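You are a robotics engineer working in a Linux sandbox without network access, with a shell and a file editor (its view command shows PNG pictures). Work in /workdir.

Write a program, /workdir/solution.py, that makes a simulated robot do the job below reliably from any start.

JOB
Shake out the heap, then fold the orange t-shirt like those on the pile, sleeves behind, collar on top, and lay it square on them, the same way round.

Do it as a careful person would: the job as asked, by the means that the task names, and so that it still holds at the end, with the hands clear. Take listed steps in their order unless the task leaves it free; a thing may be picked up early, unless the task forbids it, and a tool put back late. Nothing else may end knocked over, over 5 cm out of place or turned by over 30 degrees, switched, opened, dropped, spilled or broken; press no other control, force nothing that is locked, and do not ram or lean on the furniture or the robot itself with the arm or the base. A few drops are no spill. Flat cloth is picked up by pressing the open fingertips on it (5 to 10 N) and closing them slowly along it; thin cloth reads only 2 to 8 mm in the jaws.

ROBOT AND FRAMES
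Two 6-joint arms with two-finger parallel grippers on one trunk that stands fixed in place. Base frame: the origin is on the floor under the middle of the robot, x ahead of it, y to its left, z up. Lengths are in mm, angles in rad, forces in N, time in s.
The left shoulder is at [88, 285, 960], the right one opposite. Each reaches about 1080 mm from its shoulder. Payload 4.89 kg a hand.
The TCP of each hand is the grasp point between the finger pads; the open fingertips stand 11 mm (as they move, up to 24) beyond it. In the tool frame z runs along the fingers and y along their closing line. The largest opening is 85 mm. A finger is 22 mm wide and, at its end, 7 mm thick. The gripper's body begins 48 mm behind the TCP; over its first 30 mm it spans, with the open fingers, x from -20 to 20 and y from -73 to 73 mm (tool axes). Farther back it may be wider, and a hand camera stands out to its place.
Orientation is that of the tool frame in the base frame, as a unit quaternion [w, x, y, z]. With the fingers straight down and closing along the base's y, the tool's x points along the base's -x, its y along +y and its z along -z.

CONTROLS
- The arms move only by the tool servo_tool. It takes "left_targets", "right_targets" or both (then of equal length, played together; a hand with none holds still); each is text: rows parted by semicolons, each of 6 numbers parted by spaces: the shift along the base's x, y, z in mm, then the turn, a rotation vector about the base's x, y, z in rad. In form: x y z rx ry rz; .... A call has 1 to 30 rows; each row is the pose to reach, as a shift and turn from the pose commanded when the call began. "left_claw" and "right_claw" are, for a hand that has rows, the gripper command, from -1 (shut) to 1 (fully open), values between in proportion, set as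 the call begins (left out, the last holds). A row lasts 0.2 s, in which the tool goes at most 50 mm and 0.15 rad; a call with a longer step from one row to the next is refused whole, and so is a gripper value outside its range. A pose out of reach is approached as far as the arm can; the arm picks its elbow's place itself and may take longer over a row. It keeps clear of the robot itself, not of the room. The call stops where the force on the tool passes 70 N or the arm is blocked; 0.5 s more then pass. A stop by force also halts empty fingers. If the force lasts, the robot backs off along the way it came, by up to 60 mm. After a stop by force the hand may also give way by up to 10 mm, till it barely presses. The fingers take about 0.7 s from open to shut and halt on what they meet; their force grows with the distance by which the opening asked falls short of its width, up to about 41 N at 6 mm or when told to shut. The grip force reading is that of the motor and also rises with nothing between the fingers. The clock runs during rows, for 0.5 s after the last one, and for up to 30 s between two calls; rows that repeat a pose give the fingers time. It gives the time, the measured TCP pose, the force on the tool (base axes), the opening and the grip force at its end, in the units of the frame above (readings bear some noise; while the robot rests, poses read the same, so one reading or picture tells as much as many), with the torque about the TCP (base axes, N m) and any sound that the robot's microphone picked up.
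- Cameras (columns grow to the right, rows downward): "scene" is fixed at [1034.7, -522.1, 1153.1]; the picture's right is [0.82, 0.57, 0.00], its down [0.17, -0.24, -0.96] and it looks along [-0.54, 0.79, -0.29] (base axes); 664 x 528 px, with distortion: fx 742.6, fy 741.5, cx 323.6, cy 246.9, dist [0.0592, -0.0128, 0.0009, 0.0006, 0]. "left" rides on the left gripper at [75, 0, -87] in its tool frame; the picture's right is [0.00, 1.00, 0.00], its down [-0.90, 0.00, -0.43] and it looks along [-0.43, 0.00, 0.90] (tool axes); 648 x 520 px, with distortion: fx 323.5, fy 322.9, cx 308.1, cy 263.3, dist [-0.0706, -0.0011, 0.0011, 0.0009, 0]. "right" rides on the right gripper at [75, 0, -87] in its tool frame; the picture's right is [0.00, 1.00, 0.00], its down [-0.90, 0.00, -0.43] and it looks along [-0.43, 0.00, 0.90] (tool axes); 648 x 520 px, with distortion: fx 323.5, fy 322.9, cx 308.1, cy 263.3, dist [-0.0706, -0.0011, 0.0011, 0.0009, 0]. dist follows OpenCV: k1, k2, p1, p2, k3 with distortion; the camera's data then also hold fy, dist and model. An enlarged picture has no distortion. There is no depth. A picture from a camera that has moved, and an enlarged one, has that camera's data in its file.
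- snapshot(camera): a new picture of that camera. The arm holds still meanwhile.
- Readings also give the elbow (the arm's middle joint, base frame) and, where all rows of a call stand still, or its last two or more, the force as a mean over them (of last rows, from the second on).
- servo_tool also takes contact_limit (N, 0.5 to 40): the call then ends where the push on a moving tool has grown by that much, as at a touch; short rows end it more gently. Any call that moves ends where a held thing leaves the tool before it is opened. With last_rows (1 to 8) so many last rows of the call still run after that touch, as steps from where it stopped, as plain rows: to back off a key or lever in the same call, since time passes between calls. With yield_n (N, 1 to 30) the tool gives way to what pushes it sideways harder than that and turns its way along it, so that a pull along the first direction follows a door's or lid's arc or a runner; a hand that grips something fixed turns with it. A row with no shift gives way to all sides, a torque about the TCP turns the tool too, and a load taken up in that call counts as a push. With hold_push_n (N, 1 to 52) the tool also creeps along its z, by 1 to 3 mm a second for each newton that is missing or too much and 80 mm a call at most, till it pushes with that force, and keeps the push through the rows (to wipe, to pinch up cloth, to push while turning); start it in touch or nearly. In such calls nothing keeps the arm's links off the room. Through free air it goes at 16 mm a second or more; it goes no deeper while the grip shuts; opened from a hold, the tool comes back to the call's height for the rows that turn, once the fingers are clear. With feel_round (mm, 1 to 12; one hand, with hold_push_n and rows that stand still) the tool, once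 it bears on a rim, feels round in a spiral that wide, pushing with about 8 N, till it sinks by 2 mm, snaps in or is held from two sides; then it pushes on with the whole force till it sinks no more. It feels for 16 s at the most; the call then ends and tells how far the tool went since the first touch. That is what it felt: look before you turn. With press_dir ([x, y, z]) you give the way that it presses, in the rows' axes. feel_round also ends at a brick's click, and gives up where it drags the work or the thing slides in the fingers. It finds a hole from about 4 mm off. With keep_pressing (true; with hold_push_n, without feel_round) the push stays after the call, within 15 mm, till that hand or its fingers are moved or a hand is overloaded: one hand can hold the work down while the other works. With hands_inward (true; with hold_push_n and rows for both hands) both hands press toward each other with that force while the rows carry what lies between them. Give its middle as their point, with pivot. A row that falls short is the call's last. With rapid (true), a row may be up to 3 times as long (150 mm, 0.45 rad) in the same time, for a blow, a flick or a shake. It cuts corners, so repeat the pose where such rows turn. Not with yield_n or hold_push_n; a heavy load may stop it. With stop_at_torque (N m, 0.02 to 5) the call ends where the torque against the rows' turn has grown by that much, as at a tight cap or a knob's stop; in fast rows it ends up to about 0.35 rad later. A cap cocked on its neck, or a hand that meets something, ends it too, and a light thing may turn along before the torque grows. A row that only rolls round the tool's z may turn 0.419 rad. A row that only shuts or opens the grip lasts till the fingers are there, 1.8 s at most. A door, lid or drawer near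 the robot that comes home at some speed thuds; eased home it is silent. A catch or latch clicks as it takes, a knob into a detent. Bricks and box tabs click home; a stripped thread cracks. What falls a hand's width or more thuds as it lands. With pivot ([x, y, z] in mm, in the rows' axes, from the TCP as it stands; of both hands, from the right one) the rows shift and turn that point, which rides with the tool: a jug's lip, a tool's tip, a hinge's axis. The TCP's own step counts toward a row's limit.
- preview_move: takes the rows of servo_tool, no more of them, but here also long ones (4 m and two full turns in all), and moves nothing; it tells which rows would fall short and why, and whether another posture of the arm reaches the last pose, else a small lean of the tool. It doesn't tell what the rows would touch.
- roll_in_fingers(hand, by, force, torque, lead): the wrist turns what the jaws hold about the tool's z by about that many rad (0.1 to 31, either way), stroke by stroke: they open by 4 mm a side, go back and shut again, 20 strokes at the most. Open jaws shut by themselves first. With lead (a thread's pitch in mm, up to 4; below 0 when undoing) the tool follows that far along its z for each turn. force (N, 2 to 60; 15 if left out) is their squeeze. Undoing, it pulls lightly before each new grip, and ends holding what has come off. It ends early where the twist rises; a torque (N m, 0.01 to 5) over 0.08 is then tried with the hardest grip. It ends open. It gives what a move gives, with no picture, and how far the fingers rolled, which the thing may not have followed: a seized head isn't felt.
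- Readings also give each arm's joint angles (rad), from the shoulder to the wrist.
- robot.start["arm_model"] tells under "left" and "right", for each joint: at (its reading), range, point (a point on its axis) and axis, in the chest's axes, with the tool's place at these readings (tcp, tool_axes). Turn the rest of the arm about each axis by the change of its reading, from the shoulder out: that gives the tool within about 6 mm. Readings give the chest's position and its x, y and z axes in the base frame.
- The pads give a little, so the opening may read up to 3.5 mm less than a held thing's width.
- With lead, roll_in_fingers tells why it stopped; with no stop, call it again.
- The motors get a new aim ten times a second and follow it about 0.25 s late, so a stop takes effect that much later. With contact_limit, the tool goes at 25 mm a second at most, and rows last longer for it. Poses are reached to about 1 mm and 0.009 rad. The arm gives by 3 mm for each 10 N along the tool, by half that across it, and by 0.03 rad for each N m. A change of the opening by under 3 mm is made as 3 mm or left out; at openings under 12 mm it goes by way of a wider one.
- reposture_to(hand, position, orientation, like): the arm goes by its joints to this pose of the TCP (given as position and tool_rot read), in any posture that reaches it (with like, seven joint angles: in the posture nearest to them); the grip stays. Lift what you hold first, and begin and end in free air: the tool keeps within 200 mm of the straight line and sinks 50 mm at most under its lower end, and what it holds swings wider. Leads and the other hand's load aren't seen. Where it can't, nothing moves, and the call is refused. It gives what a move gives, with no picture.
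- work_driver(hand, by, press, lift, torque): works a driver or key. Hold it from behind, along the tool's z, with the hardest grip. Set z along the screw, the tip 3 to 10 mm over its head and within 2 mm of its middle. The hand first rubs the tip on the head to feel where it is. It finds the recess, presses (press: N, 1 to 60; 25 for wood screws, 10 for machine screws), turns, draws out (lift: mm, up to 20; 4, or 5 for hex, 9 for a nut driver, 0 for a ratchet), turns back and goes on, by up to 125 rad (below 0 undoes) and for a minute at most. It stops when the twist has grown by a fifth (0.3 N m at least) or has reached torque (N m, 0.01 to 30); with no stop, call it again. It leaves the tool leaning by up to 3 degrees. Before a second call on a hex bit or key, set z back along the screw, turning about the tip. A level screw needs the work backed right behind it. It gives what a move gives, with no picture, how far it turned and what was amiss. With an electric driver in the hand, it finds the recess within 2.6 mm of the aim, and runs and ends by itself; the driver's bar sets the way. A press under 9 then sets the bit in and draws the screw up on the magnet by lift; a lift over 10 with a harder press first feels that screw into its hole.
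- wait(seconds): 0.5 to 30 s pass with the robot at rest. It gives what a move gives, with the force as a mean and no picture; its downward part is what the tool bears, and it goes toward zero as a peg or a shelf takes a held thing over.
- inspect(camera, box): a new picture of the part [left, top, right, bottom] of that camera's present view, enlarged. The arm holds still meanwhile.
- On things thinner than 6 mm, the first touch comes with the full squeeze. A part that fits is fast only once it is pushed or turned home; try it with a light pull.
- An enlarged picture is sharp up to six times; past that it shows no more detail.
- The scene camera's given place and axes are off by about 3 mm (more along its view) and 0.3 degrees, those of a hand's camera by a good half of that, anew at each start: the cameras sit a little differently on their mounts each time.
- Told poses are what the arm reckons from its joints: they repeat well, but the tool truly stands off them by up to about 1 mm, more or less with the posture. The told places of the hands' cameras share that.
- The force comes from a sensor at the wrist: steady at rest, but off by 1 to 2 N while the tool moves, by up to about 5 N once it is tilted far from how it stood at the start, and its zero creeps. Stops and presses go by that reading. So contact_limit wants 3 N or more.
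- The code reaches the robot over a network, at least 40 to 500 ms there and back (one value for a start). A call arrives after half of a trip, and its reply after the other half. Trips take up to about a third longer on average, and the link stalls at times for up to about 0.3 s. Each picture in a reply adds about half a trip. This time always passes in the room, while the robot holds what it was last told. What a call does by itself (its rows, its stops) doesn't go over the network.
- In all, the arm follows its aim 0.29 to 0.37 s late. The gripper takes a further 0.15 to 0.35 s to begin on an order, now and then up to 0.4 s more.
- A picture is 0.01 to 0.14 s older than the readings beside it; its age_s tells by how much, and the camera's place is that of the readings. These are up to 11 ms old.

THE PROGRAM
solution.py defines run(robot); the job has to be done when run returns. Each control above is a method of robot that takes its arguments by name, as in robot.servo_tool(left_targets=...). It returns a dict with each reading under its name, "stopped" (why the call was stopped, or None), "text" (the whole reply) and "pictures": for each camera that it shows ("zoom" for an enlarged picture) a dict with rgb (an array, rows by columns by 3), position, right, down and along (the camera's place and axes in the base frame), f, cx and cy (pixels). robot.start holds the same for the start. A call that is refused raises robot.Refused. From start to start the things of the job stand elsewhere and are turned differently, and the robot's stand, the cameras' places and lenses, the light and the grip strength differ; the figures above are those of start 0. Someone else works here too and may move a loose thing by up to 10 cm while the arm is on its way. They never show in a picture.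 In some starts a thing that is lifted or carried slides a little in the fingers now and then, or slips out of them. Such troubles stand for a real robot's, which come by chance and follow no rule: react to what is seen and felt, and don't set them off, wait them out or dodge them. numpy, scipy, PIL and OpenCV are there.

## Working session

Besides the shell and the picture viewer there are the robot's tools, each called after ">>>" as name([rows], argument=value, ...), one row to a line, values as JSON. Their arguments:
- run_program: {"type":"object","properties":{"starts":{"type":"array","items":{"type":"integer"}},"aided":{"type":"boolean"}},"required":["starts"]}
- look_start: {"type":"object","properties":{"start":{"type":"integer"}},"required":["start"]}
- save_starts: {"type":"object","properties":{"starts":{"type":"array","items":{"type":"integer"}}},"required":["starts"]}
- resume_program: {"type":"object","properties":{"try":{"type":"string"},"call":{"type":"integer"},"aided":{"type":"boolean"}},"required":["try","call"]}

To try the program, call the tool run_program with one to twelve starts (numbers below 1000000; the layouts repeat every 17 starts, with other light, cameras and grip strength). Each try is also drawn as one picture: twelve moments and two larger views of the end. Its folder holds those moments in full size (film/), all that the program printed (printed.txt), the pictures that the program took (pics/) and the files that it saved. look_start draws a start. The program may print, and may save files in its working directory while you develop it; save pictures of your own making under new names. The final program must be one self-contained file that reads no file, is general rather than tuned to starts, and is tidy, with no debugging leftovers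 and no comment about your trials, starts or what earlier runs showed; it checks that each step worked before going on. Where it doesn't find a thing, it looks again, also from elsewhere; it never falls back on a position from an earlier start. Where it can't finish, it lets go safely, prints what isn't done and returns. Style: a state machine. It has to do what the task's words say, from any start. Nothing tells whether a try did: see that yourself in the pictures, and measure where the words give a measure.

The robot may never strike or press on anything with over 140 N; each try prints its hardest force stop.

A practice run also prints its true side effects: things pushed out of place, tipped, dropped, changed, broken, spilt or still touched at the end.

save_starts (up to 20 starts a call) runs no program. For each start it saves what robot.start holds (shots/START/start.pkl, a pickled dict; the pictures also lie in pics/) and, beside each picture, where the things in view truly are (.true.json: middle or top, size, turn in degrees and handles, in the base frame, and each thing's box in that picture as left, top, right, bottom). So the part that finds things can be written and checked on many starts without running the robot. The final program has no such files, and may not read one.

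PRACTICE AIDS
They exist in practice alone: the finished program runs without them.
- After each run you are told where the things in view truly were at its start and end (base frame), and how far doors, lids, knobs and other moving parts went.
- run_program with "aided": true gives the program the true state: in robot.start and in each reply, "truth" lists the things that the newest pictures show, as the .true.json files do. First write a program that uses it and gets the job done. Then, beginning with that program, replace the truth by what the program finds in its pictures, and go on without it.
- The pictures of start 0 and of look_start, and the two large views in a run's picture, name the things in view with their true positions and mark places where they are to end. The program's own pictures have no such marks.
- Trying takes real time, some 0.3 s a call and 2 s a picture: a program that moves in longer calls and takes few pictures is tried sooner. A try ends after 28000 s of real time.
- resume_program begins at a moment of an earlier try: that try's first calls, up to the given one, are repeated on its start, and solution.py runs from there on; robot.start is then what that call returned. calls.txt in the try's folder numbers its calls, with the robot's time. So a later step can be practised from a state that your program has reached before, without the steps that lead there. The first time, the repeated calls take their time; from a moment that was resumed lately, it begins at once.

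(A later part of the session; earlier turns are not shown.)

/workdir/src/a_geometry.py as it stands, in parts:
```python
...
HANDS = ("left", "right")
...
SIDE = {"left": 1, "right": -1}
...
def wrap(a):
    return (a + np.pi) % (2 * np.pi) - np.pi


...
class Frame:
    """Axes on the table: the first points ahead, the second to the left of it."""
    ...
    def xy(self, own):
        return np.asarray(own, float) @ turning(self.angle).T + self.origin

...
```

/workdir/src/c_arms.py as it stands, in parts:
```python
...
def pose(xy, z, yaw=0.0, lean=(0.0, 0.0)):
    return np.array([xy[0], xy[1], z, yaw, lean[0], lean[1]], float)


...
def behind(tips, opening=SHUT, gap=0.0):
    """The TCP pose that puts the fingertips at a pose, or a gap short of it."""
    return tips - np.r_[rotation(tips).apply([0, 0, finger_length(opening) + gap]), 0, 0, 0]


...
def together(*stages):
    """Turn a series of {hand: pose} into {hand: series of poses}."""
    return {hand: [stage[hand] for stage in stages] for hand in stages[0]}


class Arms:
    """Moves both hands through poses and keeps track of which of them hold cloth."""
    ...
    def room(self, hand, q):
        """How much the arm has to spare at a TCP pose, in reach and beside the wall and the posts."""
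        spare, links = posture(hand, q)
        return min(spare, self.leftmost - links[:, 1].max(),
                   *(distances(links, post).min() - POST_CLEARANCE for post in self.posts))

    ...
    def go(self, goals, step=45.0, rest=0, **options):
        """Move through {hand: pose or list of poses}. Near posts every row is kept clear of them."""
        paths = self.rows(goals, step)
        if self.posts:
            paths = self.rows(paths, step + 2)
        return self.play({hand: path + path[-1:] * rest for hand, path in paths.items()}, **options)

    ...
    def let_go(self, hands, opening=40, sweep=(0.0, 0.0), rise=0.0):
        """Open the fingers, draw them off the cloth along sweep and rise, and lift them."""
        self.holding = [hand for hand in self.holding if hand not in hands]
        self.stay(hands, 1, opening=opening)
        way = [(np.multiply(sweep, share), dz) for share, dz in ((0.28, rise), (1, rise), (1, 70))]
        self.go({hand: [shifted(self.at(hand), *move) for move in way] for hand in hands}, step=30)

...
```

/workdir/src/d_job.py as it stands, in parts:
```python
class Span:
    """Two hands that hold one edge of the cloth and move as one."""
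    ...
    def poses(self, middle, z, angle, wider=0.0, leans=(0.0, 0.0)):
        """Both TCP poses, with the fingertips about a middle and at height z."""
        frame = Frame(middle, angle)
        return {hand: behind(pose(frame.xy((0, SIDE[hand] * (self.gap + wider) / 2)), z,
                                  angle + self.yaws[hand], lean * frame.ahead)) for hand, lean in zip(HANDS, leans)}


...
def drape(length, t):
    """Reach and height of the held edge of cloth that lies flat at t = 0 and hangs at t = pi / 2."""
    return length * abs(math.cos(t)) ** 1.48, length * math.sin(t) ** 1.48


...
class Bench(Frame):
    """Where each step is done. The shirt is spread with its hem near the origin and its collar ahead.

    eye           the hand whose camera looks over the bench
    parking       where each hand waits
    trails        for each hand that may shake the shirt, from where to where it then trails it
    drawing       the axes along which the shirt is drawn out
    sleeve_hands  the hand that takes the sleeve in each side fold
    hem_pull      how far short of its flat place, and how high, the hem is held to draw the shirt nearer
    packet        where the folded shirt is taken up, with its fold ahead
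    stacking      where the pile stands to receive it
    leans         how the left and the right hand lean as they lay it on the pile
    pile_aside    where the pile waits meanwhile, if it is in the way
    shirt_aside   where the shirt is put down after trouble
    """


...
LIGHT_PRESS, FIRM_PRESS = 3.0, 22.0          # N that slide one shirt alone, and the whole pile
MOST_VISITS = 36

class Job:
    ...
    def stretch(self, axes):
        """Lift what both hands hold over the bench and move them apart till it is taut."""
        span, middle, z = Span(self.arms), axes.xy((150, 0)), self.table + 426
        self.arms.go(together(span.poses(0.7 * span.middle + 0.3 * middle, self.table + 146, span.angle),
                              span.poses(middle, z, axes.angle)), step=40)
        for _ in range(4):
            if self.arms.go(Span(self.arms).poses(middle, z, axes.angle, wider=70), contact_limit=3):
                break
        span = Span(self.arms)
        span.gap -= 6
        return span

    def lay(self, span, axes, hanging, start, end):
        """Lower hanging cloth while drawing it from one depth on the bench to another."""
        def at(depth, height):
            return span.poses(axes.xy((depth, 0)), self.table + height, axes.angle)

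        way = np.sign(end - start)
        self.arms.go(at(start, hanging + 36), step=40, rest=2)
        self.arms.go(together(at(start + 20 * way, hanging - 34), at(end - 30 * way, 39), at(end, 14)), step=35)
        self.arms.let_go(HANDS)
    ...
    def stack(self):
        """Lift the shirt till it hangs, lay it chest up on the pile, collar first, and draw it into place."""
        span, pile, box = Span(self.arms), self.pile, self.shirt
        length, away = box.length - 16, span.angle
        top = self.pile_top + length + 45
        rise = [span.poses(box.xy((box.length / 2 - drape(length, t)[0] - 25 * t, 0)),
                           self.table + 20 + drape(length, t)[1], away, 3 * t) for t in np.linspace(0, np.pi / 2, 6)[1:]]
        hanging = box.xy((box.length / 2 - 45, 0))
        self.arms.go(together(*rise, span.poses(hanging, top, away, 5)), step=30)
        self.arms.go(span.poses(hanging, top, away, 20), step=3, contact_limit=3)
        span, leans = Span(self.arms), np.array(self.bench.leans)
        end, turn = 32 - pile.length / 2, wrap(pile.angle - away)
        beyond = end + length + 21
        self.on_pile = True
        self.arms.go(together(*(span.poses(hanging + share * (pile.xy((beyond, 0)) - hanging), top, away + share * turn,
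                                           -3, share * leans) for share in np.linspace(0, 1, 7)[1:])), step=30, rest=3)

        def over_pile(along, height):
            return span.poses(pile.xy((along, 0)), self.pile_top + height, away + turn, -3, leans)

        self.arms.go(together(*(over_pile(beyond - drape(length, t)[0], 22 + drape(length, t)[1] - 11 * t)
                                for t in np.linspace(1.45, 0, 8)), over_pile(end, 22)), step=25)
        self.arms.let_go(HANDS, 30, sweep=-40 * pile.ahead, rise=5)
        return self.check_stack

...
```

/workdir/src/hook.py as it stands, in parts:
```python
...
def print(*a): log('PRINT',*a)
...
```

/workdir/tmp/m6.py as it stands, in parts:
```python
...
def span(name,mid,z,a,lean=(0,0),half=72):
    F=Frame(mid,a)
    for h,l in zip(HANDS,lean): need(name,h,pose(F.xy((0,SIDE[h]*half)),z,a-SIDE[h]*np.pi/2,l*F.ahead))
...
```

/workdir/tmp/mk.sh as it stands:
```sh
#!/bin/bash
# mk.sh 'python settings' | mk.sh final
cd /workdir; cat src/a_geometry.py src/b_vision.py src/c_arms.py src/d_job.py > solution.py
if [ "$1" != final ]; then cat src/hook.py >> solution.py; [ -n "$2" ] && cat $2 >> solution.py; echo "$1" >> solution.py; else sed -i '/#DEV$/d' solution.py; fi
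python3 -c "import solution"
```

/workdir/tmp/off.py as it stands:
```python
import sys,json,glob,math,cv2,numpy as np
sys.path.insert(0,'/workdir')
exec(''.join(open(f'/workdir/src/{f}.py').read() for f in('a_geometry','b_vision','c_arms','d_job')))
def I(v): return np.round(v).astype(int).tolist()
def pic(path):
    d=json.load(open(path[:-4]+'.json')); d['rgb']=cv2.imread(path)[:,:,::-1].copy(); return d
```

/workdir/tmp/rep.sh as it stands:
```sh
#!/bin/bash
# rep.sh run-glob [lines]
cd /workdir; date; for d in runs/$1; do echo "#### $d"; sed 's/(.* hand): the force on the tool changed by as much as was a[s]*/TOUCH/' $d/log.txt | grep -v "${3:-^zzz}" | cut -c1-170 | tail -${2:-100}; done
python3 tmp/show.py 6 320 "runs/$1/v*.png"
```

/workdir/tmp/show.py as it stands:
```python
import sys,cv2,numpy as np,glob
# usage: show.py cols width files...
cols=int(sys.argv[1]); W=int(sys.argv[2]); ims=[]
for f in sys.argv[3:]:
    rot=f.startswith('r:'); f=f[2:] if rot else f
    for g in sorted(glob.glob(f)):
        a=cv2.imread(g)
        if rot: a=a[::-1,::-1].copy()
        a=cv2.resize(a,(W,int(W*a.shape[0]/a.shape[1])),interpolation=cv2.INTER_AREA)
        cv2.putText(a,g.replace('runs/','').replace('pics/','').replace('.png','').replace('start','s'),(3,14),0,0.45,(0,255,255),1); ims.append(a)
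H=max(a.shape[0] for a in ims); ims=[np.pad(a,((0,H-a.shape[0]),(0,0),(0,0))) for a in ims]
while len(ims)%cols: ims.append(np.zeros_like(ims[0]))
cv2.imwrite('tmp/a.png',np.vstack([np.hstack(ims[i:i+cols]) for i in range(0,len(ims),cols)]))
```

View /workdir/tmp/a.png

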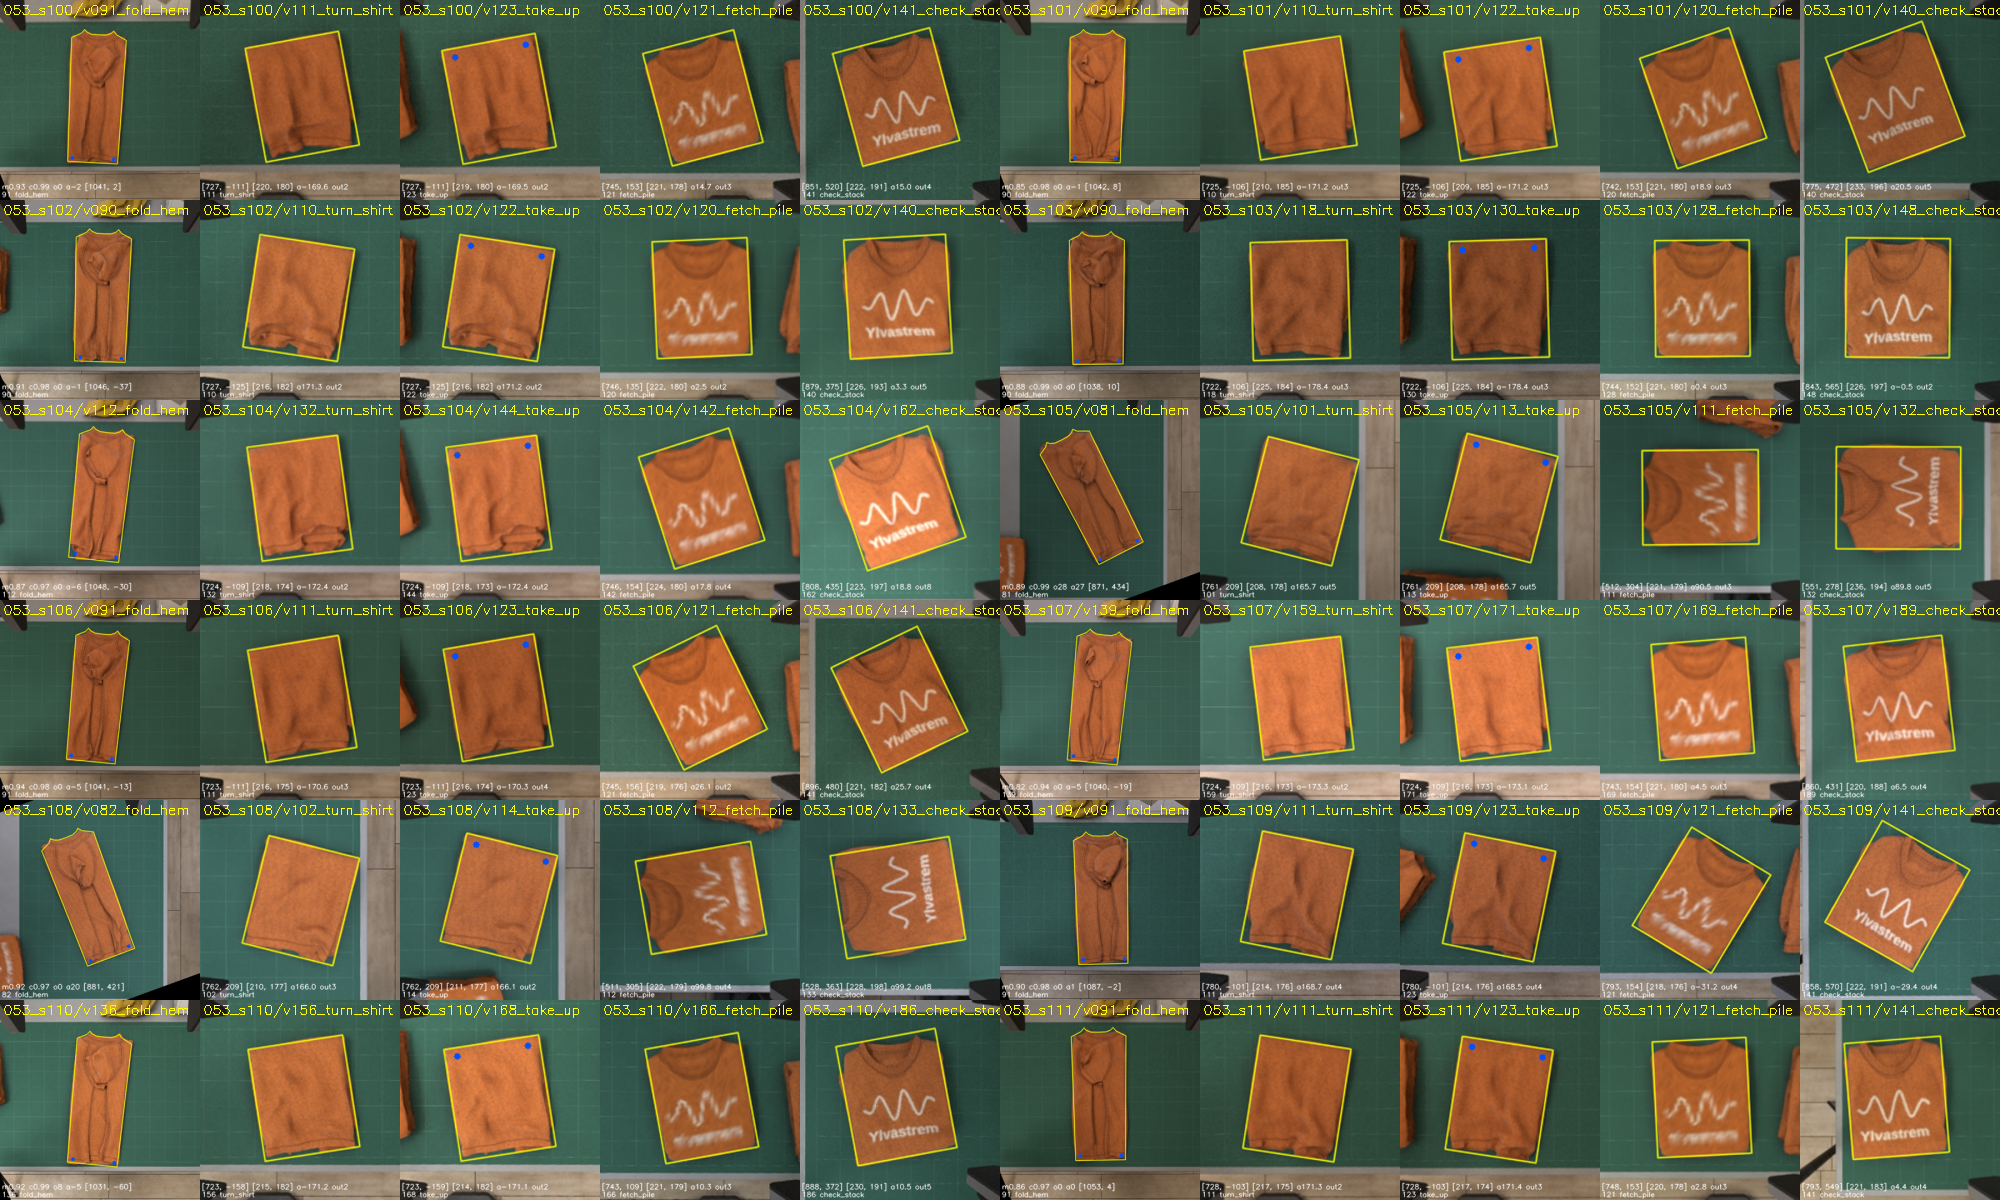

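View /workdir/runs/053_start108/film.png

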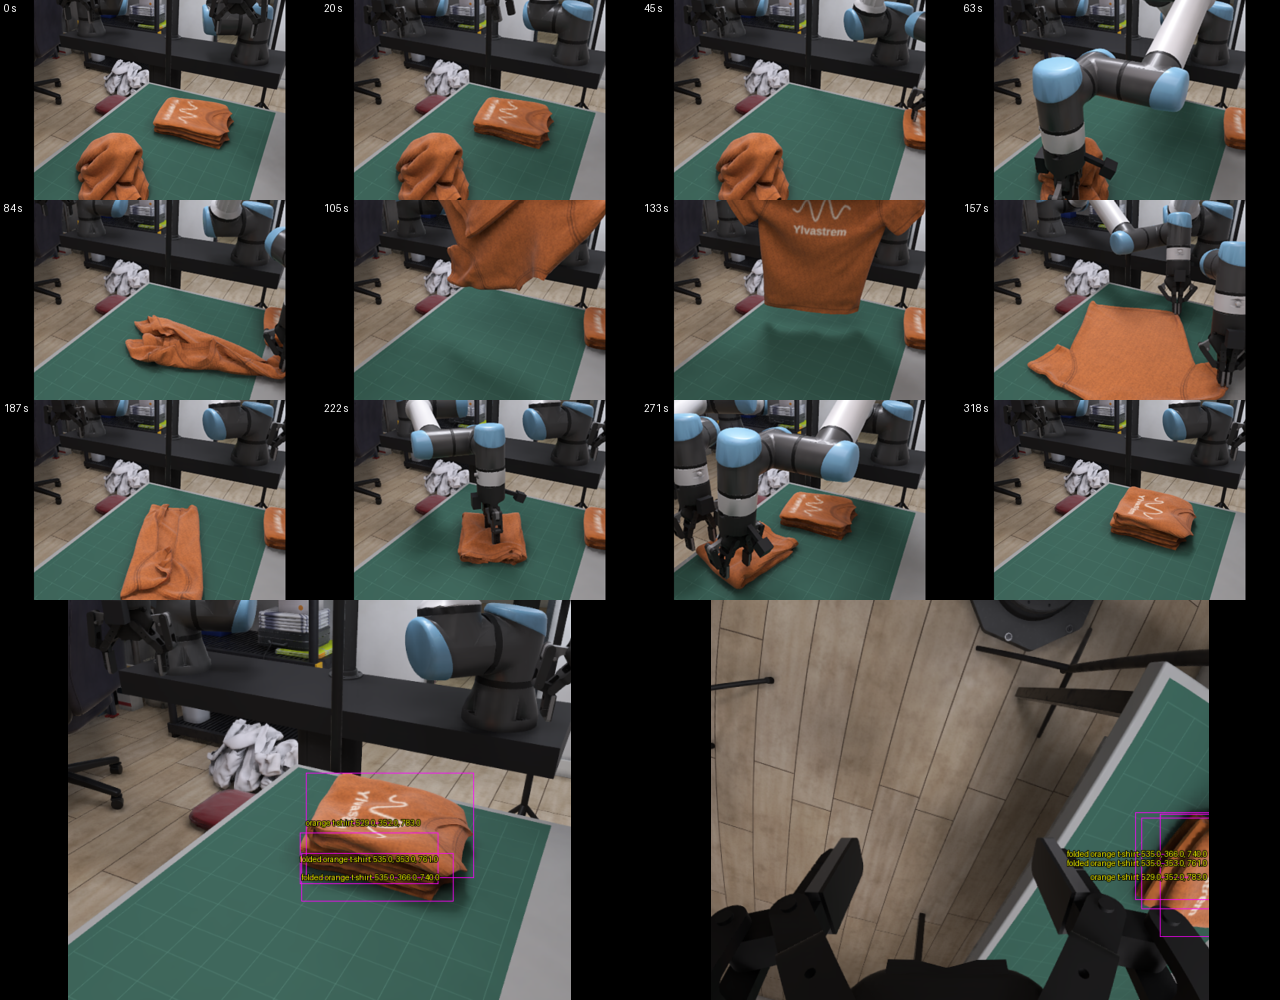

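```bash
cd /workdir && ls runs/053_start108/film runs/053_start108/pics | head -70; tmp/rep.sh '053_start108' 48
```

```text
runs/053_start108/film:
00_0s.png
01_20s.png
02_45s.png
03_63s.png
04_84s.png
05_105s.png
06_133s.png
07_157s.png
08_187s.png
09_222s.png
10_271s.png
11_318s.png

runs/053_start108/pics:
000_left.json
000_left.png
000_right.json
000_right.png
000_scene.json
000_scene.png
002_left.json
002_left.png
003_right.json
003_right.png
005_left.json
005_left.png
006_right.json
006_right.png
009_left.json
009_left.png
015_left.json
015_left.png
021_left.json
021_left.png
032_left.json
032_left.png
035_left.json
035_left.png
049_zoom.json
049_zoom.png
067_zoom.json
067_zoom.png
082_zoom.json
082_zoom.png
085_zoom.json
085_zoom.png
096_zoom.json
096_zoom.png
107_zoom.json
107_zoom.png
114_left.json
114_left.png
115_right.json
115_right.png
121_left.json
121_left.png
130_left.json
130_left.png
133_left.json
133_left.png
142_left.json
142_left.png
144_left.json
144_left.png
158_left.json
158_left.png
166_left.json
166_left.png
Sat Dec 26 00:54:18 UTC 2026
#### runs/053_start108
100 r1062 t228  R[764, 210, 823] y1.59 l0.14 F[0, 1, 0] w85.2
== turn_shirt (after call 100) table 729.8 top 768.5 {1: 89.53518769644305, -1: 92.61169496055675}
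101 r1065 t232  L[766, 261, 1051] y1.57 l0.27 F[0, 0, 0] w85.2 R[514, -126, 948] y0.35 l0.01 F[0, 0, 0] w85.2
   box [762, 209] [210, 177] a166.0 out3
== fetch_pile (after call 102) table 729.8 top 768.5 {1: 89.53518769644305, -1: 92.61169496055675}
103 r1073 t238  L[438, 614, 1063] y-1.58 l0.27 F[1, 0, 0] w85.2 R[514, -126, 950] y0.35 l0.00 F[0, 0, 0] w85.2
   fit m0.89 c0.99 o0 a99 [421, 775]
   box [438, 663] [222, 180] a99.6 out4
105 r1078 t243  L[439, 619, 811] y0.17 l0.01 F[1, 0, 0] w85.2
106 r1080 t245 TOUCH L[439, 618, 782] y0.17 l0.01 F[1, 0, -1] w85.2
107 r1083 t246  L[439, 618, 776] y0.17 l0.00 F[-2, -1, 12] w85.5
108 r1085 t248  L[438, 618, 775] y0.17 l0.00 F[-2, -3, 21] w85.5
109 r1093 t252  L[512, 257, 774] y0.17 l0.02 F[-2, 9, 23] w86.7
110 r1096 t253  L[510, 254, 835] y0.17 l0.00 F[0, 0, -1] w85.2
== fetch_pile (after call 110) table 729.8 top 768.5 {1: 89.53518769644305, -1: 92.61169496055675}
111 r1100 t257  L[509, 260, 1063] y-1.57 l0.27 F[1, -1, -1] w85.2 R[514, -126, 950] y0.35 l0.00 F[0, 1, 0] w85.2
   fit m0.90 c0.99 o0 a99 [493, 416]
   box [511, 305] [222, 179] a99.8 out4
== take_up (after call 112) table 729.8 top 768.5 {1: 89.53518769644305, -1: 92.61169496055675}
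113 r1105 t264  L[762, 258, 1051] y1.57 l0.27 F[-1, 0, 0] w85.2 R[514, -126, 949] y0.35 l0.00 F[0, 0, 1] w85.2
   box [762, 209] [211, 177] a166.1 out2
115 r1112 t271  L[865, 257, 793] y-1.81 l0.13 F[0, 0, 0] w50.4 R[831, 120, 794] y1.33 l0.11 F[1, 0, 0] w50.4
116 r1121 t272  L[865, 256, 762] y-1.81 l0.11 F[0, 0, 0] w50.4 R[831, 120, 762] y1.33 l0.10 F[0, 0, 2] w50.4
117 r1134 t273  L[865, 256, 760] y-1.81 l0.11 F[0, 0, 6] w50.7 R[831, 120, 760] y1.33 l0.10 F[1, 0, 6] w50.7
118 r1167 t275  L[865, 256, 762] y-1.81 l0.12 F[1, 1, 7] w7.5 R[832, 121, 762] y1.33 l0.10 F[2, 0, 7] w7.2
== stack (after call 118) table 729.8 top 768.5 {1: 89.53518769644305, -1: 92.61169496055675}
119 r1210 t279  L[719, 294, 1028] y-1.81 l0.00 F[0, -1, -1] w7.2 R[685, 154, 1028] y1.33 l0.01 F[1, 2, 0] w6.9
120 r1224 t280 TOUCH L[723, 297, 1032] y-1.82 l0.00 F[0, -4, -1] w7.2 R[685, 150, 1031] y1.33 l0.01 F[1, 3, 0] w6.9
121 r1280 t286  L[414, 429, 1032] y0.17 l0.01 F[2, 0, -1] w6.9 R[561, 438, 1028] y3.32 l0.61 F[-1, 0, 0] w6.3
122 r1332 t290  L[450, 216, 814] y0.18 l0.00 F[3, 0, 0] w6.9 R[600, 230, 811] y3.33 l0.50 F[-2, 1, 0] w6.3
123 r1346 t291  L[450, 214, 814] y0.18 l0.00 F[1, 0, 0] w29.7 R[600, 229, 812] y3.33 l0.50 F[1, 1, 1] w30.3
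124 r1360 t293  L[458, 177, 884] y0.18 l0.04 F[0, -1, 0] w29.7 R[607, 190, 882] y3.33 l0.50 F[0, 0, 0] w30.3
== check_stack (after call 124) table 729.8 top 768.5 {1: 89.53518769644305, -1: 92.61169496055675}
125 r1365 t299  L[511, 256, 1085] y-1.57 l0.27 F[1, 0, 0] w85.2 R[514, -126, 949] y0.35 l0.00 F[0, 1, 1] w85.2
   box [505, 312] [230, 201] a100.2 out7
PRINT print at -35 -7
== return_stack (after call 126) table 729.8 top 768.5 {1: 89.53518769644305, -1: 92.61169496055675}
127 r1371 t303  L[505, 312, 832] y0.17 l0.00 F[1, 0, 0] w85.2
128 r1393 t306 TOUCH L[505, 311, 791] y0.17 l0.00 F[1, 0, 2] w85.2
129 r1410 t307  L[506, 310, 788] y0.17 l0.00 F[0, -1, 19] w86.1
130 r1435 t309  L[530, 367, 787] y0.17 l0.02 F[-4, -9, 22] w86.7
131 r1448 t310  L[529, 370, 848] y0.17 l0.00 F[1, 0, -1] w85.2
== check_stack (after call 131) table 729.8 top 768.5 {1: 89.53518769644305, -1: 92.61169496055675}
132 r1456 t314  L[526, 313, 1086] y-1.57 l0.27 F[2, 0, -1] w85.2 R[514, -126, 950] y0.35 l0.00 F[0, 0, 1] w85.2
   box [528, 363] [228, 198] a99.2 out8
PRINT print at -31 -9
134 r1462 t318  L[404, 584, 950] y0.35 l0.01 F[1, -1, 0] w85.2 R[514, -126, 950] y0.35 l0.01 F[0, 0, 0] w85.2
PRINT Done: the shirt lies folded on the pile.
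```

```bash
cd /workdir && sed -n 116,122p runs/053_start108/calls.txt | cut -c1-150; cat > tmp/ex12.py <<'E'
_pl2=Arms.play
def _pl3(self,paths,*a,**k):
    if _STATE[0]!='stack' or 'contact_limit' in k or len(list(paths.values())[0])<6: return _pl2(self,paths,*a,**k)
    n=len(list(paths.values())[0]); m=(n+2)//3
    for f in range(0,n,m):
        r=_pl2(self,{h:p[f:f+m] for h,p in paths.items()},*a,**k)
        im=self.robot.inspect(camera='scene',box=[60,0,660,477])['pictures']['zoom']['rgb']; cv2.imwrite('s%03d.png'%_N[0],im[:,:,::-1])
    return r
Arms.play=_pl3
E
tmp/mk.sh "STOP={'return_stack':0,'recover':0}; RESUME='/workdir/runs/053_start108/state_118_stack.pkl'" tmp/ex12.py
```

```text
116 271.6 s servo_tool
117 272.9 s servo_tool
118 275.2 s servo_tool
119 278.9 s servo_tool
120 280.5 s servo_tool
121 285.8 s servo_tool
122 289.7 s servo_tool
```

>>> resume_program(try="053_start108", call=118)

```text
start 108: the program ran to its end; ended at 305 s after 23 calls; force stops 0; side effects: merch pile was pushed out of place; picture: runs/054_start108/film.png
truly, at the start (base frame, mm): orange t-shirt middle [834.0, 276.0, 762.0], its own corners (two of the hem, then the upper outer ends) [[848.0, 198.0, 731.0], [832.0, 269.0, 731.0], [927.0, 336.0, 731.0], [764.0, 213.0, 731.0]], the middle of its top edge [848.0, 362.0, 735.0], 21% lying open; folded orange t-shirt middle [527.0, 359.0, 761.0], turned 10.0 degrees; folded orange t-shirt middle [527.0, 373.0, 740.0], turned 7.0 degrees
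truly, at the end (base frame, mm): orange t-shirt middle [506.0, 298.0, 783.0], its own corners (two of the hem, then the upper outer ends) [[390.0, 363.0, 755.0], [541.0, 396.0, 776.0], [471.0, 338.0, 786.0], [482.0, 311.0, 776.0]], the middle of its top edge [498.0, 420.0, 772.0], 31% lying open; folded orange t-shirt middle [513.0, 304.0, 761.0], turned 10.0 degrees; folded orange t-shirt middle [513.0, 317.0, 740.0], turned 7.0 degrees
```

```bash
cd /workdir && python3 tmp/show.py 3 620 "runs/054_start108/s1*.png"
```

```text
(no output)
```

View /workdir/tmp/a.png

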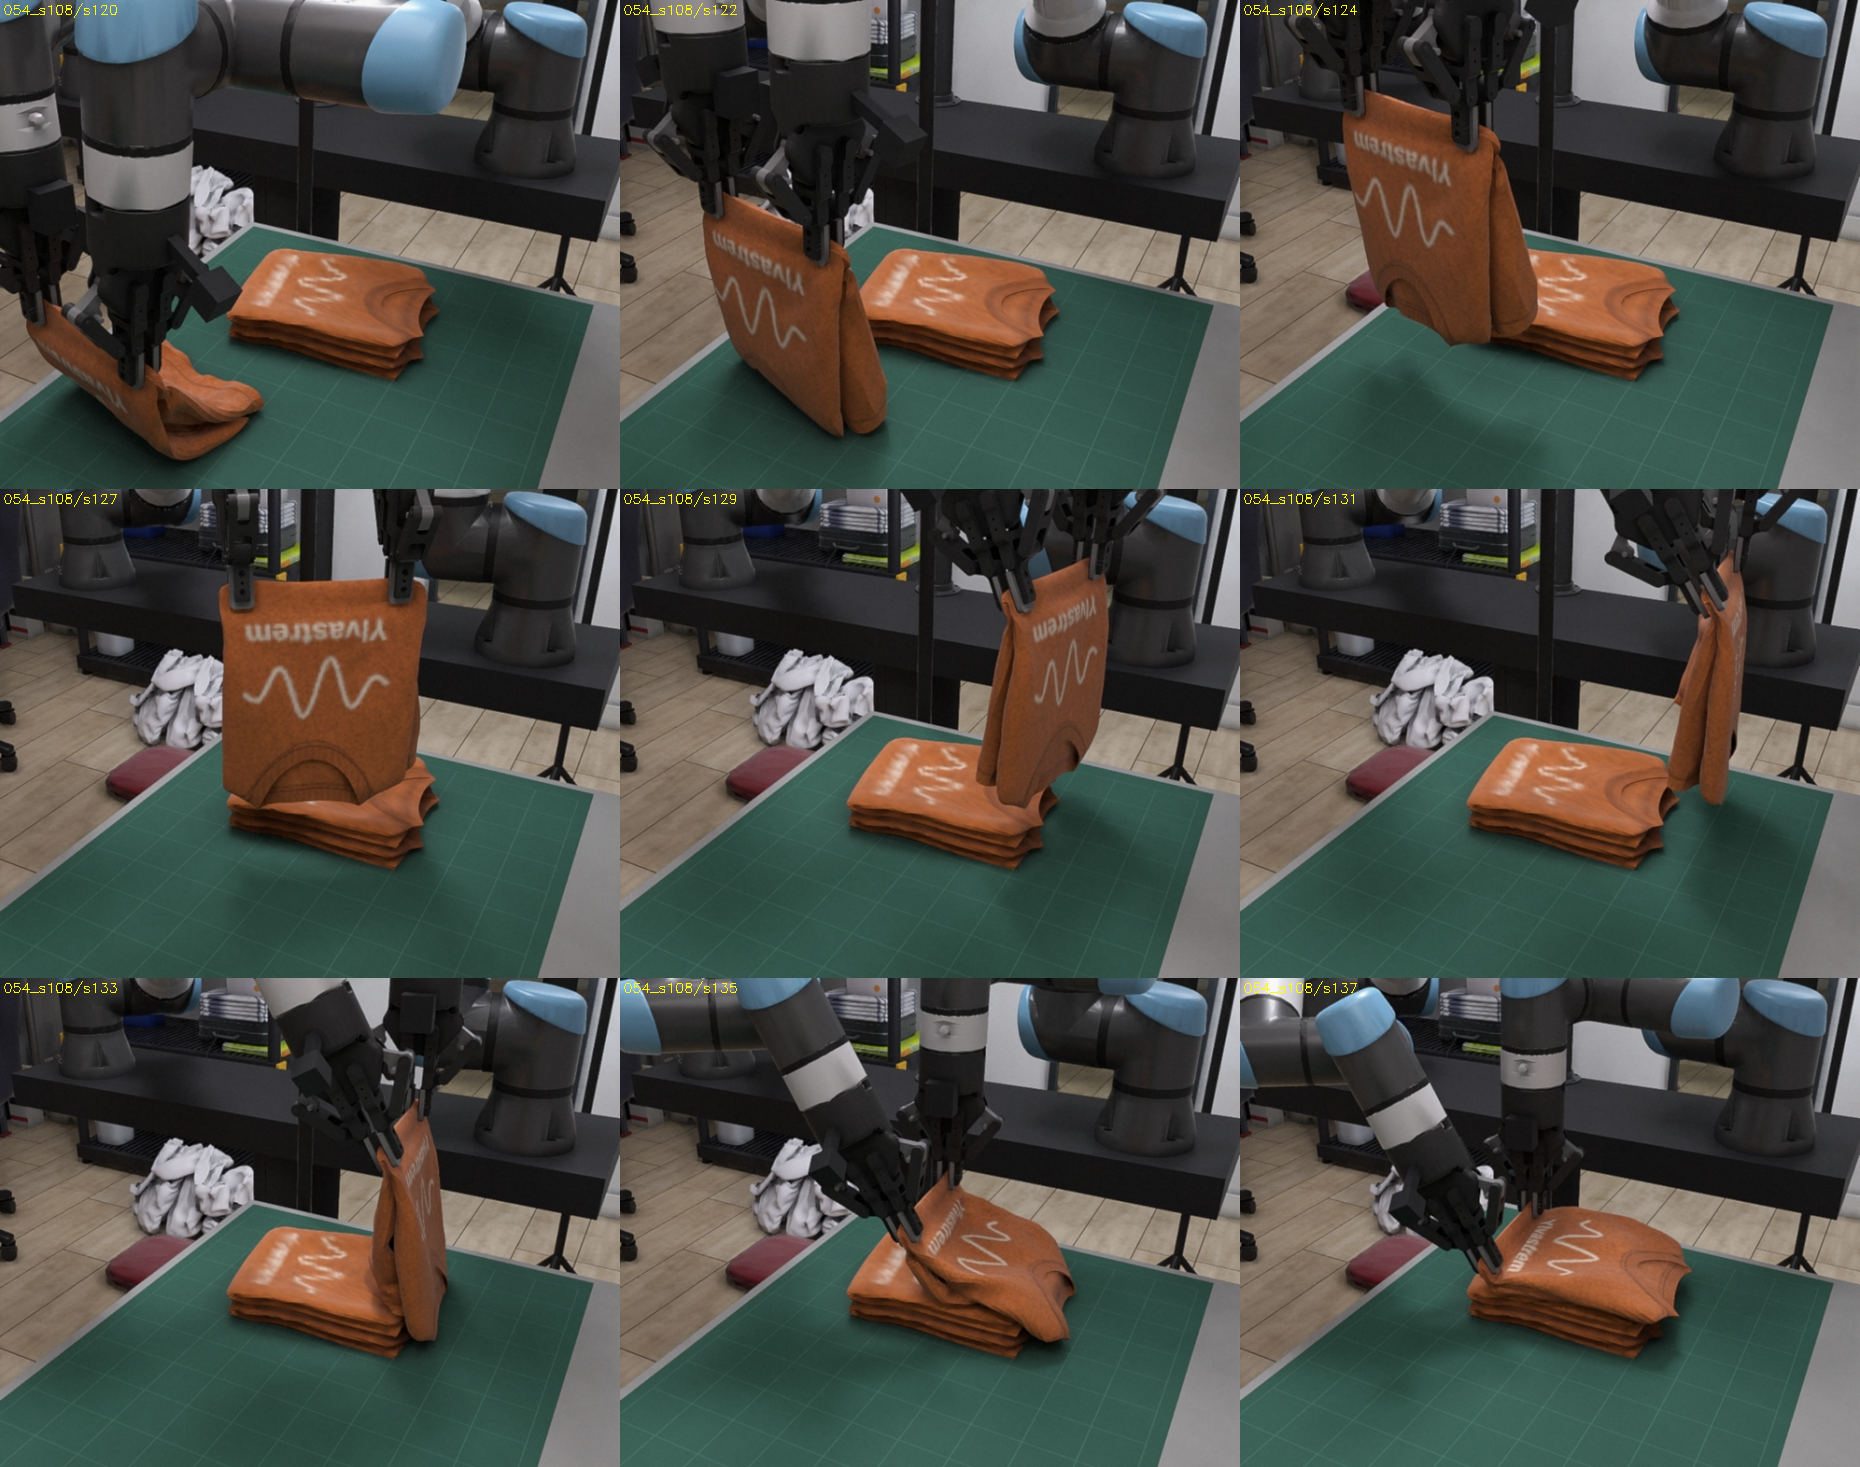

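```bash
cd /workdir && cat > tmp/m7.py <<'E'
exec(open('/workdir/tmp/off.py').read())
import pickle
for f in ['runs/053_start108/state_118_stack.pkl']+glob.glob('runs/053_start105/state_*_stack.pkl')[:0]+[g for g in glob.glob('runs/053_start105/state_*_stack.pkl') if g.split('_')[-2].isdigit()]:
    n,h,d=pickle.load(open(f,'rb'))
    a=Arms.__new__(Arms); a.posts=d['posts']; a.leftmost=d['leftmost']; p=d['pile']; pile=Frame(p['origin'],p['angle'])
    print(f,I(a.posts),I(d['mat']),I(pile.origin),pile.angle)
    length=195; end=32-110; beyond=end+length+21
    for extra in (0,30):
      for t in np.linspace(np.pi/2,0,7):
        r,hh=drape(length,t); out=[]
        for hand in HANDS:
            for lean in (0,0.25,0.5,0.7):
                q=behind(pose(pile.xy((beyond+extra*t/1.57-r,SIDE[hand]*71)),771+22+hh,pile.angle-SIDE[hand]*np.pi/2,lean*pile.ahead))
                out.append(a.room(hand,q))
        print(extra,'%.2f'%t,I(out[:4]),I(out[4:]))
E
python3 tmp/m7.py
```

```text
runs/053_start108/state_118_stack.pkl [[280, 150]] [334, 94, 570] [511, 305] 1.7418394754541753
0 1.57 [97, 106, 68, 42] [-126, -72, -20, 16]
0 1.31 [105, 89, 52, 28] [-103, -50, 0, 36]
0 1.05 [103, 63, 28, 9] [-64, -12, 37, 71]
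0 0.79 [74, 35, 6, 0] [-19, 30, 76, 108]
0 0.52 [50, 14, -3, 5] [20, 68, 111, 139]
0 0.26 [34, 3, -2, 17] [47, 93, 133, 153]
0 0.00 [28, 0, -1, 22] [58, 102, 141, 151]
30 1.57 [90, 108, 86, 60] [-148, -93, -42, -5]
30 1.31 [97, 105, 67, 42] [-122, -68, -17, 19]
30 1.05 [113, 75, 39, 17] [-78, -26, 23, 57]
30 0.79 [83, 44, 12, 1] [-30, 20, 67, 98]
30 0.52 [55, 19, -2, 3] [13, 61, 105, 133]
30 0.26 [37, 5, -3, 14] [44, 90, 130, 151]
30 0.00 [28, 0, -1, 22] [58, 102, 141, 151]
runs/053_start105/state_117_stack.pkl [[280, 148]] [334, 92, 568] [512, 304] 1.5790735701388163
0 1.57 [97, 117, 77, 49] [-129, -69, -13, 26]
0 1.31 [104, 101, 60, 32] [-105, -45, 10, 49]
0 1.05 [116, 72, 32, 5] [-61, -3, 51, 88]
0 0.79 [84, 41, 3, -19] [-12, 44, 96, 131]
0 0.52 [58, 15, -18, -27] [31, 86, 135, 151]
0 0.26 [40, -1, -28, -23] [61, 114, 144, 158]
0 0.00 [33, -7, -29, -19] [73, 125, 146, 154]
30 1.57 [91, 107, 98, 68] [-154, -93, -37, 2]
30 1.31 [97, 117, 77, 48] [-125, -65, -9, 29]
30 1.05 [111, 85, 45, 17] [-77, -19, 36, 73]
30 0.79 [94, 51, 12, -12] [-24, 32, 85, 120]
30 0.52 [64, 22, -14, -27] [23, 78, 128, 148]
30 0.26 [43, 2, -26, -24] [57, 111, 142, 156]
30 0.00 [33, -7, -29, -19] [73, 125, 146, 154]
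```

```bash
cd /workdir && python3 - <<'E'
p='src/d_job.py'; s=open(p).read()
old=s[s.index("        span, leans = Span(self.arms), np.array(self.bench.leans)"):s.index("        self.arms.let_go(HANDS, 30, sweep=-40 * pile.ahead")]
new='''        span = Span(self.arms)
        end, turn = 32 - pile.length / 2, wrap(pile.angle - away)
        beyond = end + length + 21
        self.on_pile = True
        self.arms.go(together(*(span.poses(hanging + share * (pile.xy((beyond, 0)) - hanging), top, away + share * turn,
                                           -3, share * LANDING_LEANS) for share in np.linspace(0, 1, 7)[1:])),
                     step=30, rest=3)
        way = [(beyond - drape(length, t)[0], drape(length, t)[1] - 11 * t) for t in np.linspace(1.45, 0, 8)] + [(end, 0)]
        leans = np.linspace(LANDING_LEANS, self.bench.leans, len(way))
        self.arms.go(together(*(span.poses(pile.xy((along, 0)), self.pile_top + 22 + height, away + turn, -3, lean)
                                for (along, height), lean in zip(way, leans))), step=25)
'''
s=s.replace(old,new)
s=s.replace("MOST_VISITS = 36","LANDING_LEANS = np.array([0.5, 0.5])         # they swing the hanging hem clear of the pile's edge\nMOST_VISITS = 36")
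s=s.replace("how the left and the right hand lean as they lay it on the pile","how the left and the right hand lean once it lies on the pile")
open(p,'w').write(s)
E
tmp/mk.sh "STOP={'return_stack':0,'recover':0}; RESUME='/workdir/runs/053_start108/state_118_stack.pkl'" tmp/ex12.py
```

```text
(no output)
```

>>> resume_program(try="053_start108", call=118)

```text
start 108: the program ran to its end; ended at 305 s after 23 calls; force stops 0; side effects: merch pile was pushed out of place; picture: runs/055_start108/film.png
truly, at the start (base frame, mm): orange t-shirt middle [834.0, 276.0, 762.0], its own corners (two of the hem, then the upper outer ends) [[848.0, 198.0, 731.0], [832.0, 269.0, 731.0], [927.0, 336.0, 731.0], [764.0, 213.0, 731.0]], the middle of its top edge [848.0, 362.0, 735.0], 21% lying open; folded orange t-shirt middle [527.0, 359.0, 761.0], turned 10.0 degrees; folded orange t-shirt middle [527.0, 373.0, 740.0], turned 7.0 degrees
truly, at the end (base frame, mm): orange t-shirt middle [506.0, 299.0, 784.0], its own corners (two of the hem, then the upper outer ends) [[396.0, 373.0, 768.0], [534.0, 400.0, 776.0], [469.0, 340.0, 786.0], [482.0, 313.0, 777.0]], the middle of its top edge [498.0, 418.0, 772.0], 31% lying open; folded orange t-shirt middle [513.0, 304.0, 761.0], turned 10.0 degrees; folded orange t-shirt middle [513.0, 317.0, 740.0], turned 7.0 degrees
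```

```bash
cd /workdir && python3 tmp/show.py 3 620 "runs/055_start108/s1[23][5-9].png" "runs/055_start108/s13[0-4].png" "runs/055_start108/v*.png"; tail -22 runs/055_start108/log.txt
```

```text
== stack (after call 118) table 729.8 top 768.5 {1: 89.53518769644305, -1: 92.61169496055675}
119 r27 t277  L[830, 267, 858] y-1.81 l0.08 F[0, -1, -1] w7.2 R[795, 128, 858] y1.33 l0.04 F[0, 2, 0] w6.9
121 r38 t279  L[754, 285, 942] y-1.81 l0.02 F[0, -2, -1] w7.2 R[721, 146, 941] y1.33 l0.00 F[0, 1, 0] w6.9
123 r47 t281  L[720, 293, 1033] y-1.82 l0.00 F[0, -1, -1] w7.2 R[686, 154, 1033] y1.33 l0.00 F[0, 1, 0] w6.9
125 r54 t282 (right hand): the force on the tool changed by as much as was a L[721, 296, 1033] y-1.82 l0.00 F[0, -2, 0] w7.2 R[686, 152, 1033] y1.33 l0.00 F[0, 3, 0] w6.9
126 r68 t285  L[561, 375, 1032] y-0.93 l0.22 F[2, -1, 0] w6.9 R[646, 258, 1032] y2.22 l0.22 F[0, 0, 0] w6.3
128 r82 t287  L[451, 405, 1030] y-0.16 l0.42 F[2, 0, 0] w6.9 R[593, 383, 1030] y2.98 l0.43 F[0, 1, 0] w6.3
130 r95 t290  L[418, 417, 1030] y0.16 l0.50 F[2, -1, -1] w6.9 R[560, 439, 1028] y3.31 l0.61 F[-1, 0, 0] w6.3
132 r107 t292  L[430, 348, 957] y0.17 l0.38 F[2, 0, -1] w6.9 R[574, 370, 956] y3.31 l0.50 F[-1, 1, 0] w6.3
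134 r120 t294  L[446, 255, 860] y0.16 l0.19 F[2, 0, 0] w6.9 R[590, 273, 858] y3.31 l0.50 F[-1, 0, 0] w6.3
136 r133 t296  L[453, 215, 814] y0.17 l0.01 F[2, 1, 0] w6.3 R[598, 228, 811] y3.31 l0.50 F[-1, 1, 1] w6.3
138 r141 t297  L[453, 215, 814] y0.17 l0.01 F[1, 0, 0] w29.7 R[599, 228, 811] y3.31 l0.49 F[0, 1, 0] w30.3
139 r147 t299  L[460, 177, 884] y0.17 l0.05 F[1, 0, -1] w29.7 R[605, 188, 881] y3.31 l0.49 F[0, 1, 0] w30.3
== check_stack (after call 139) table 729.8 top 768.5 {1: 89.53518769644305, -1: 92.61169496055675}
140 r149 t305  L[511, 256, 1084] y-1.57 l0.27 F[1, 0, 0] w85.2 R[514, -125, 949] y0.35 l0.00 F[0, 1, 0] w85.2
   box [505, 311] [231, 201] a100.1 out7
PRINT print at -36 -8
== return_stack (after call 141) table 729.8 top 768.5 {1: 89.53518769644305, -1: 92.61169496055675}
stop at return_stack
```

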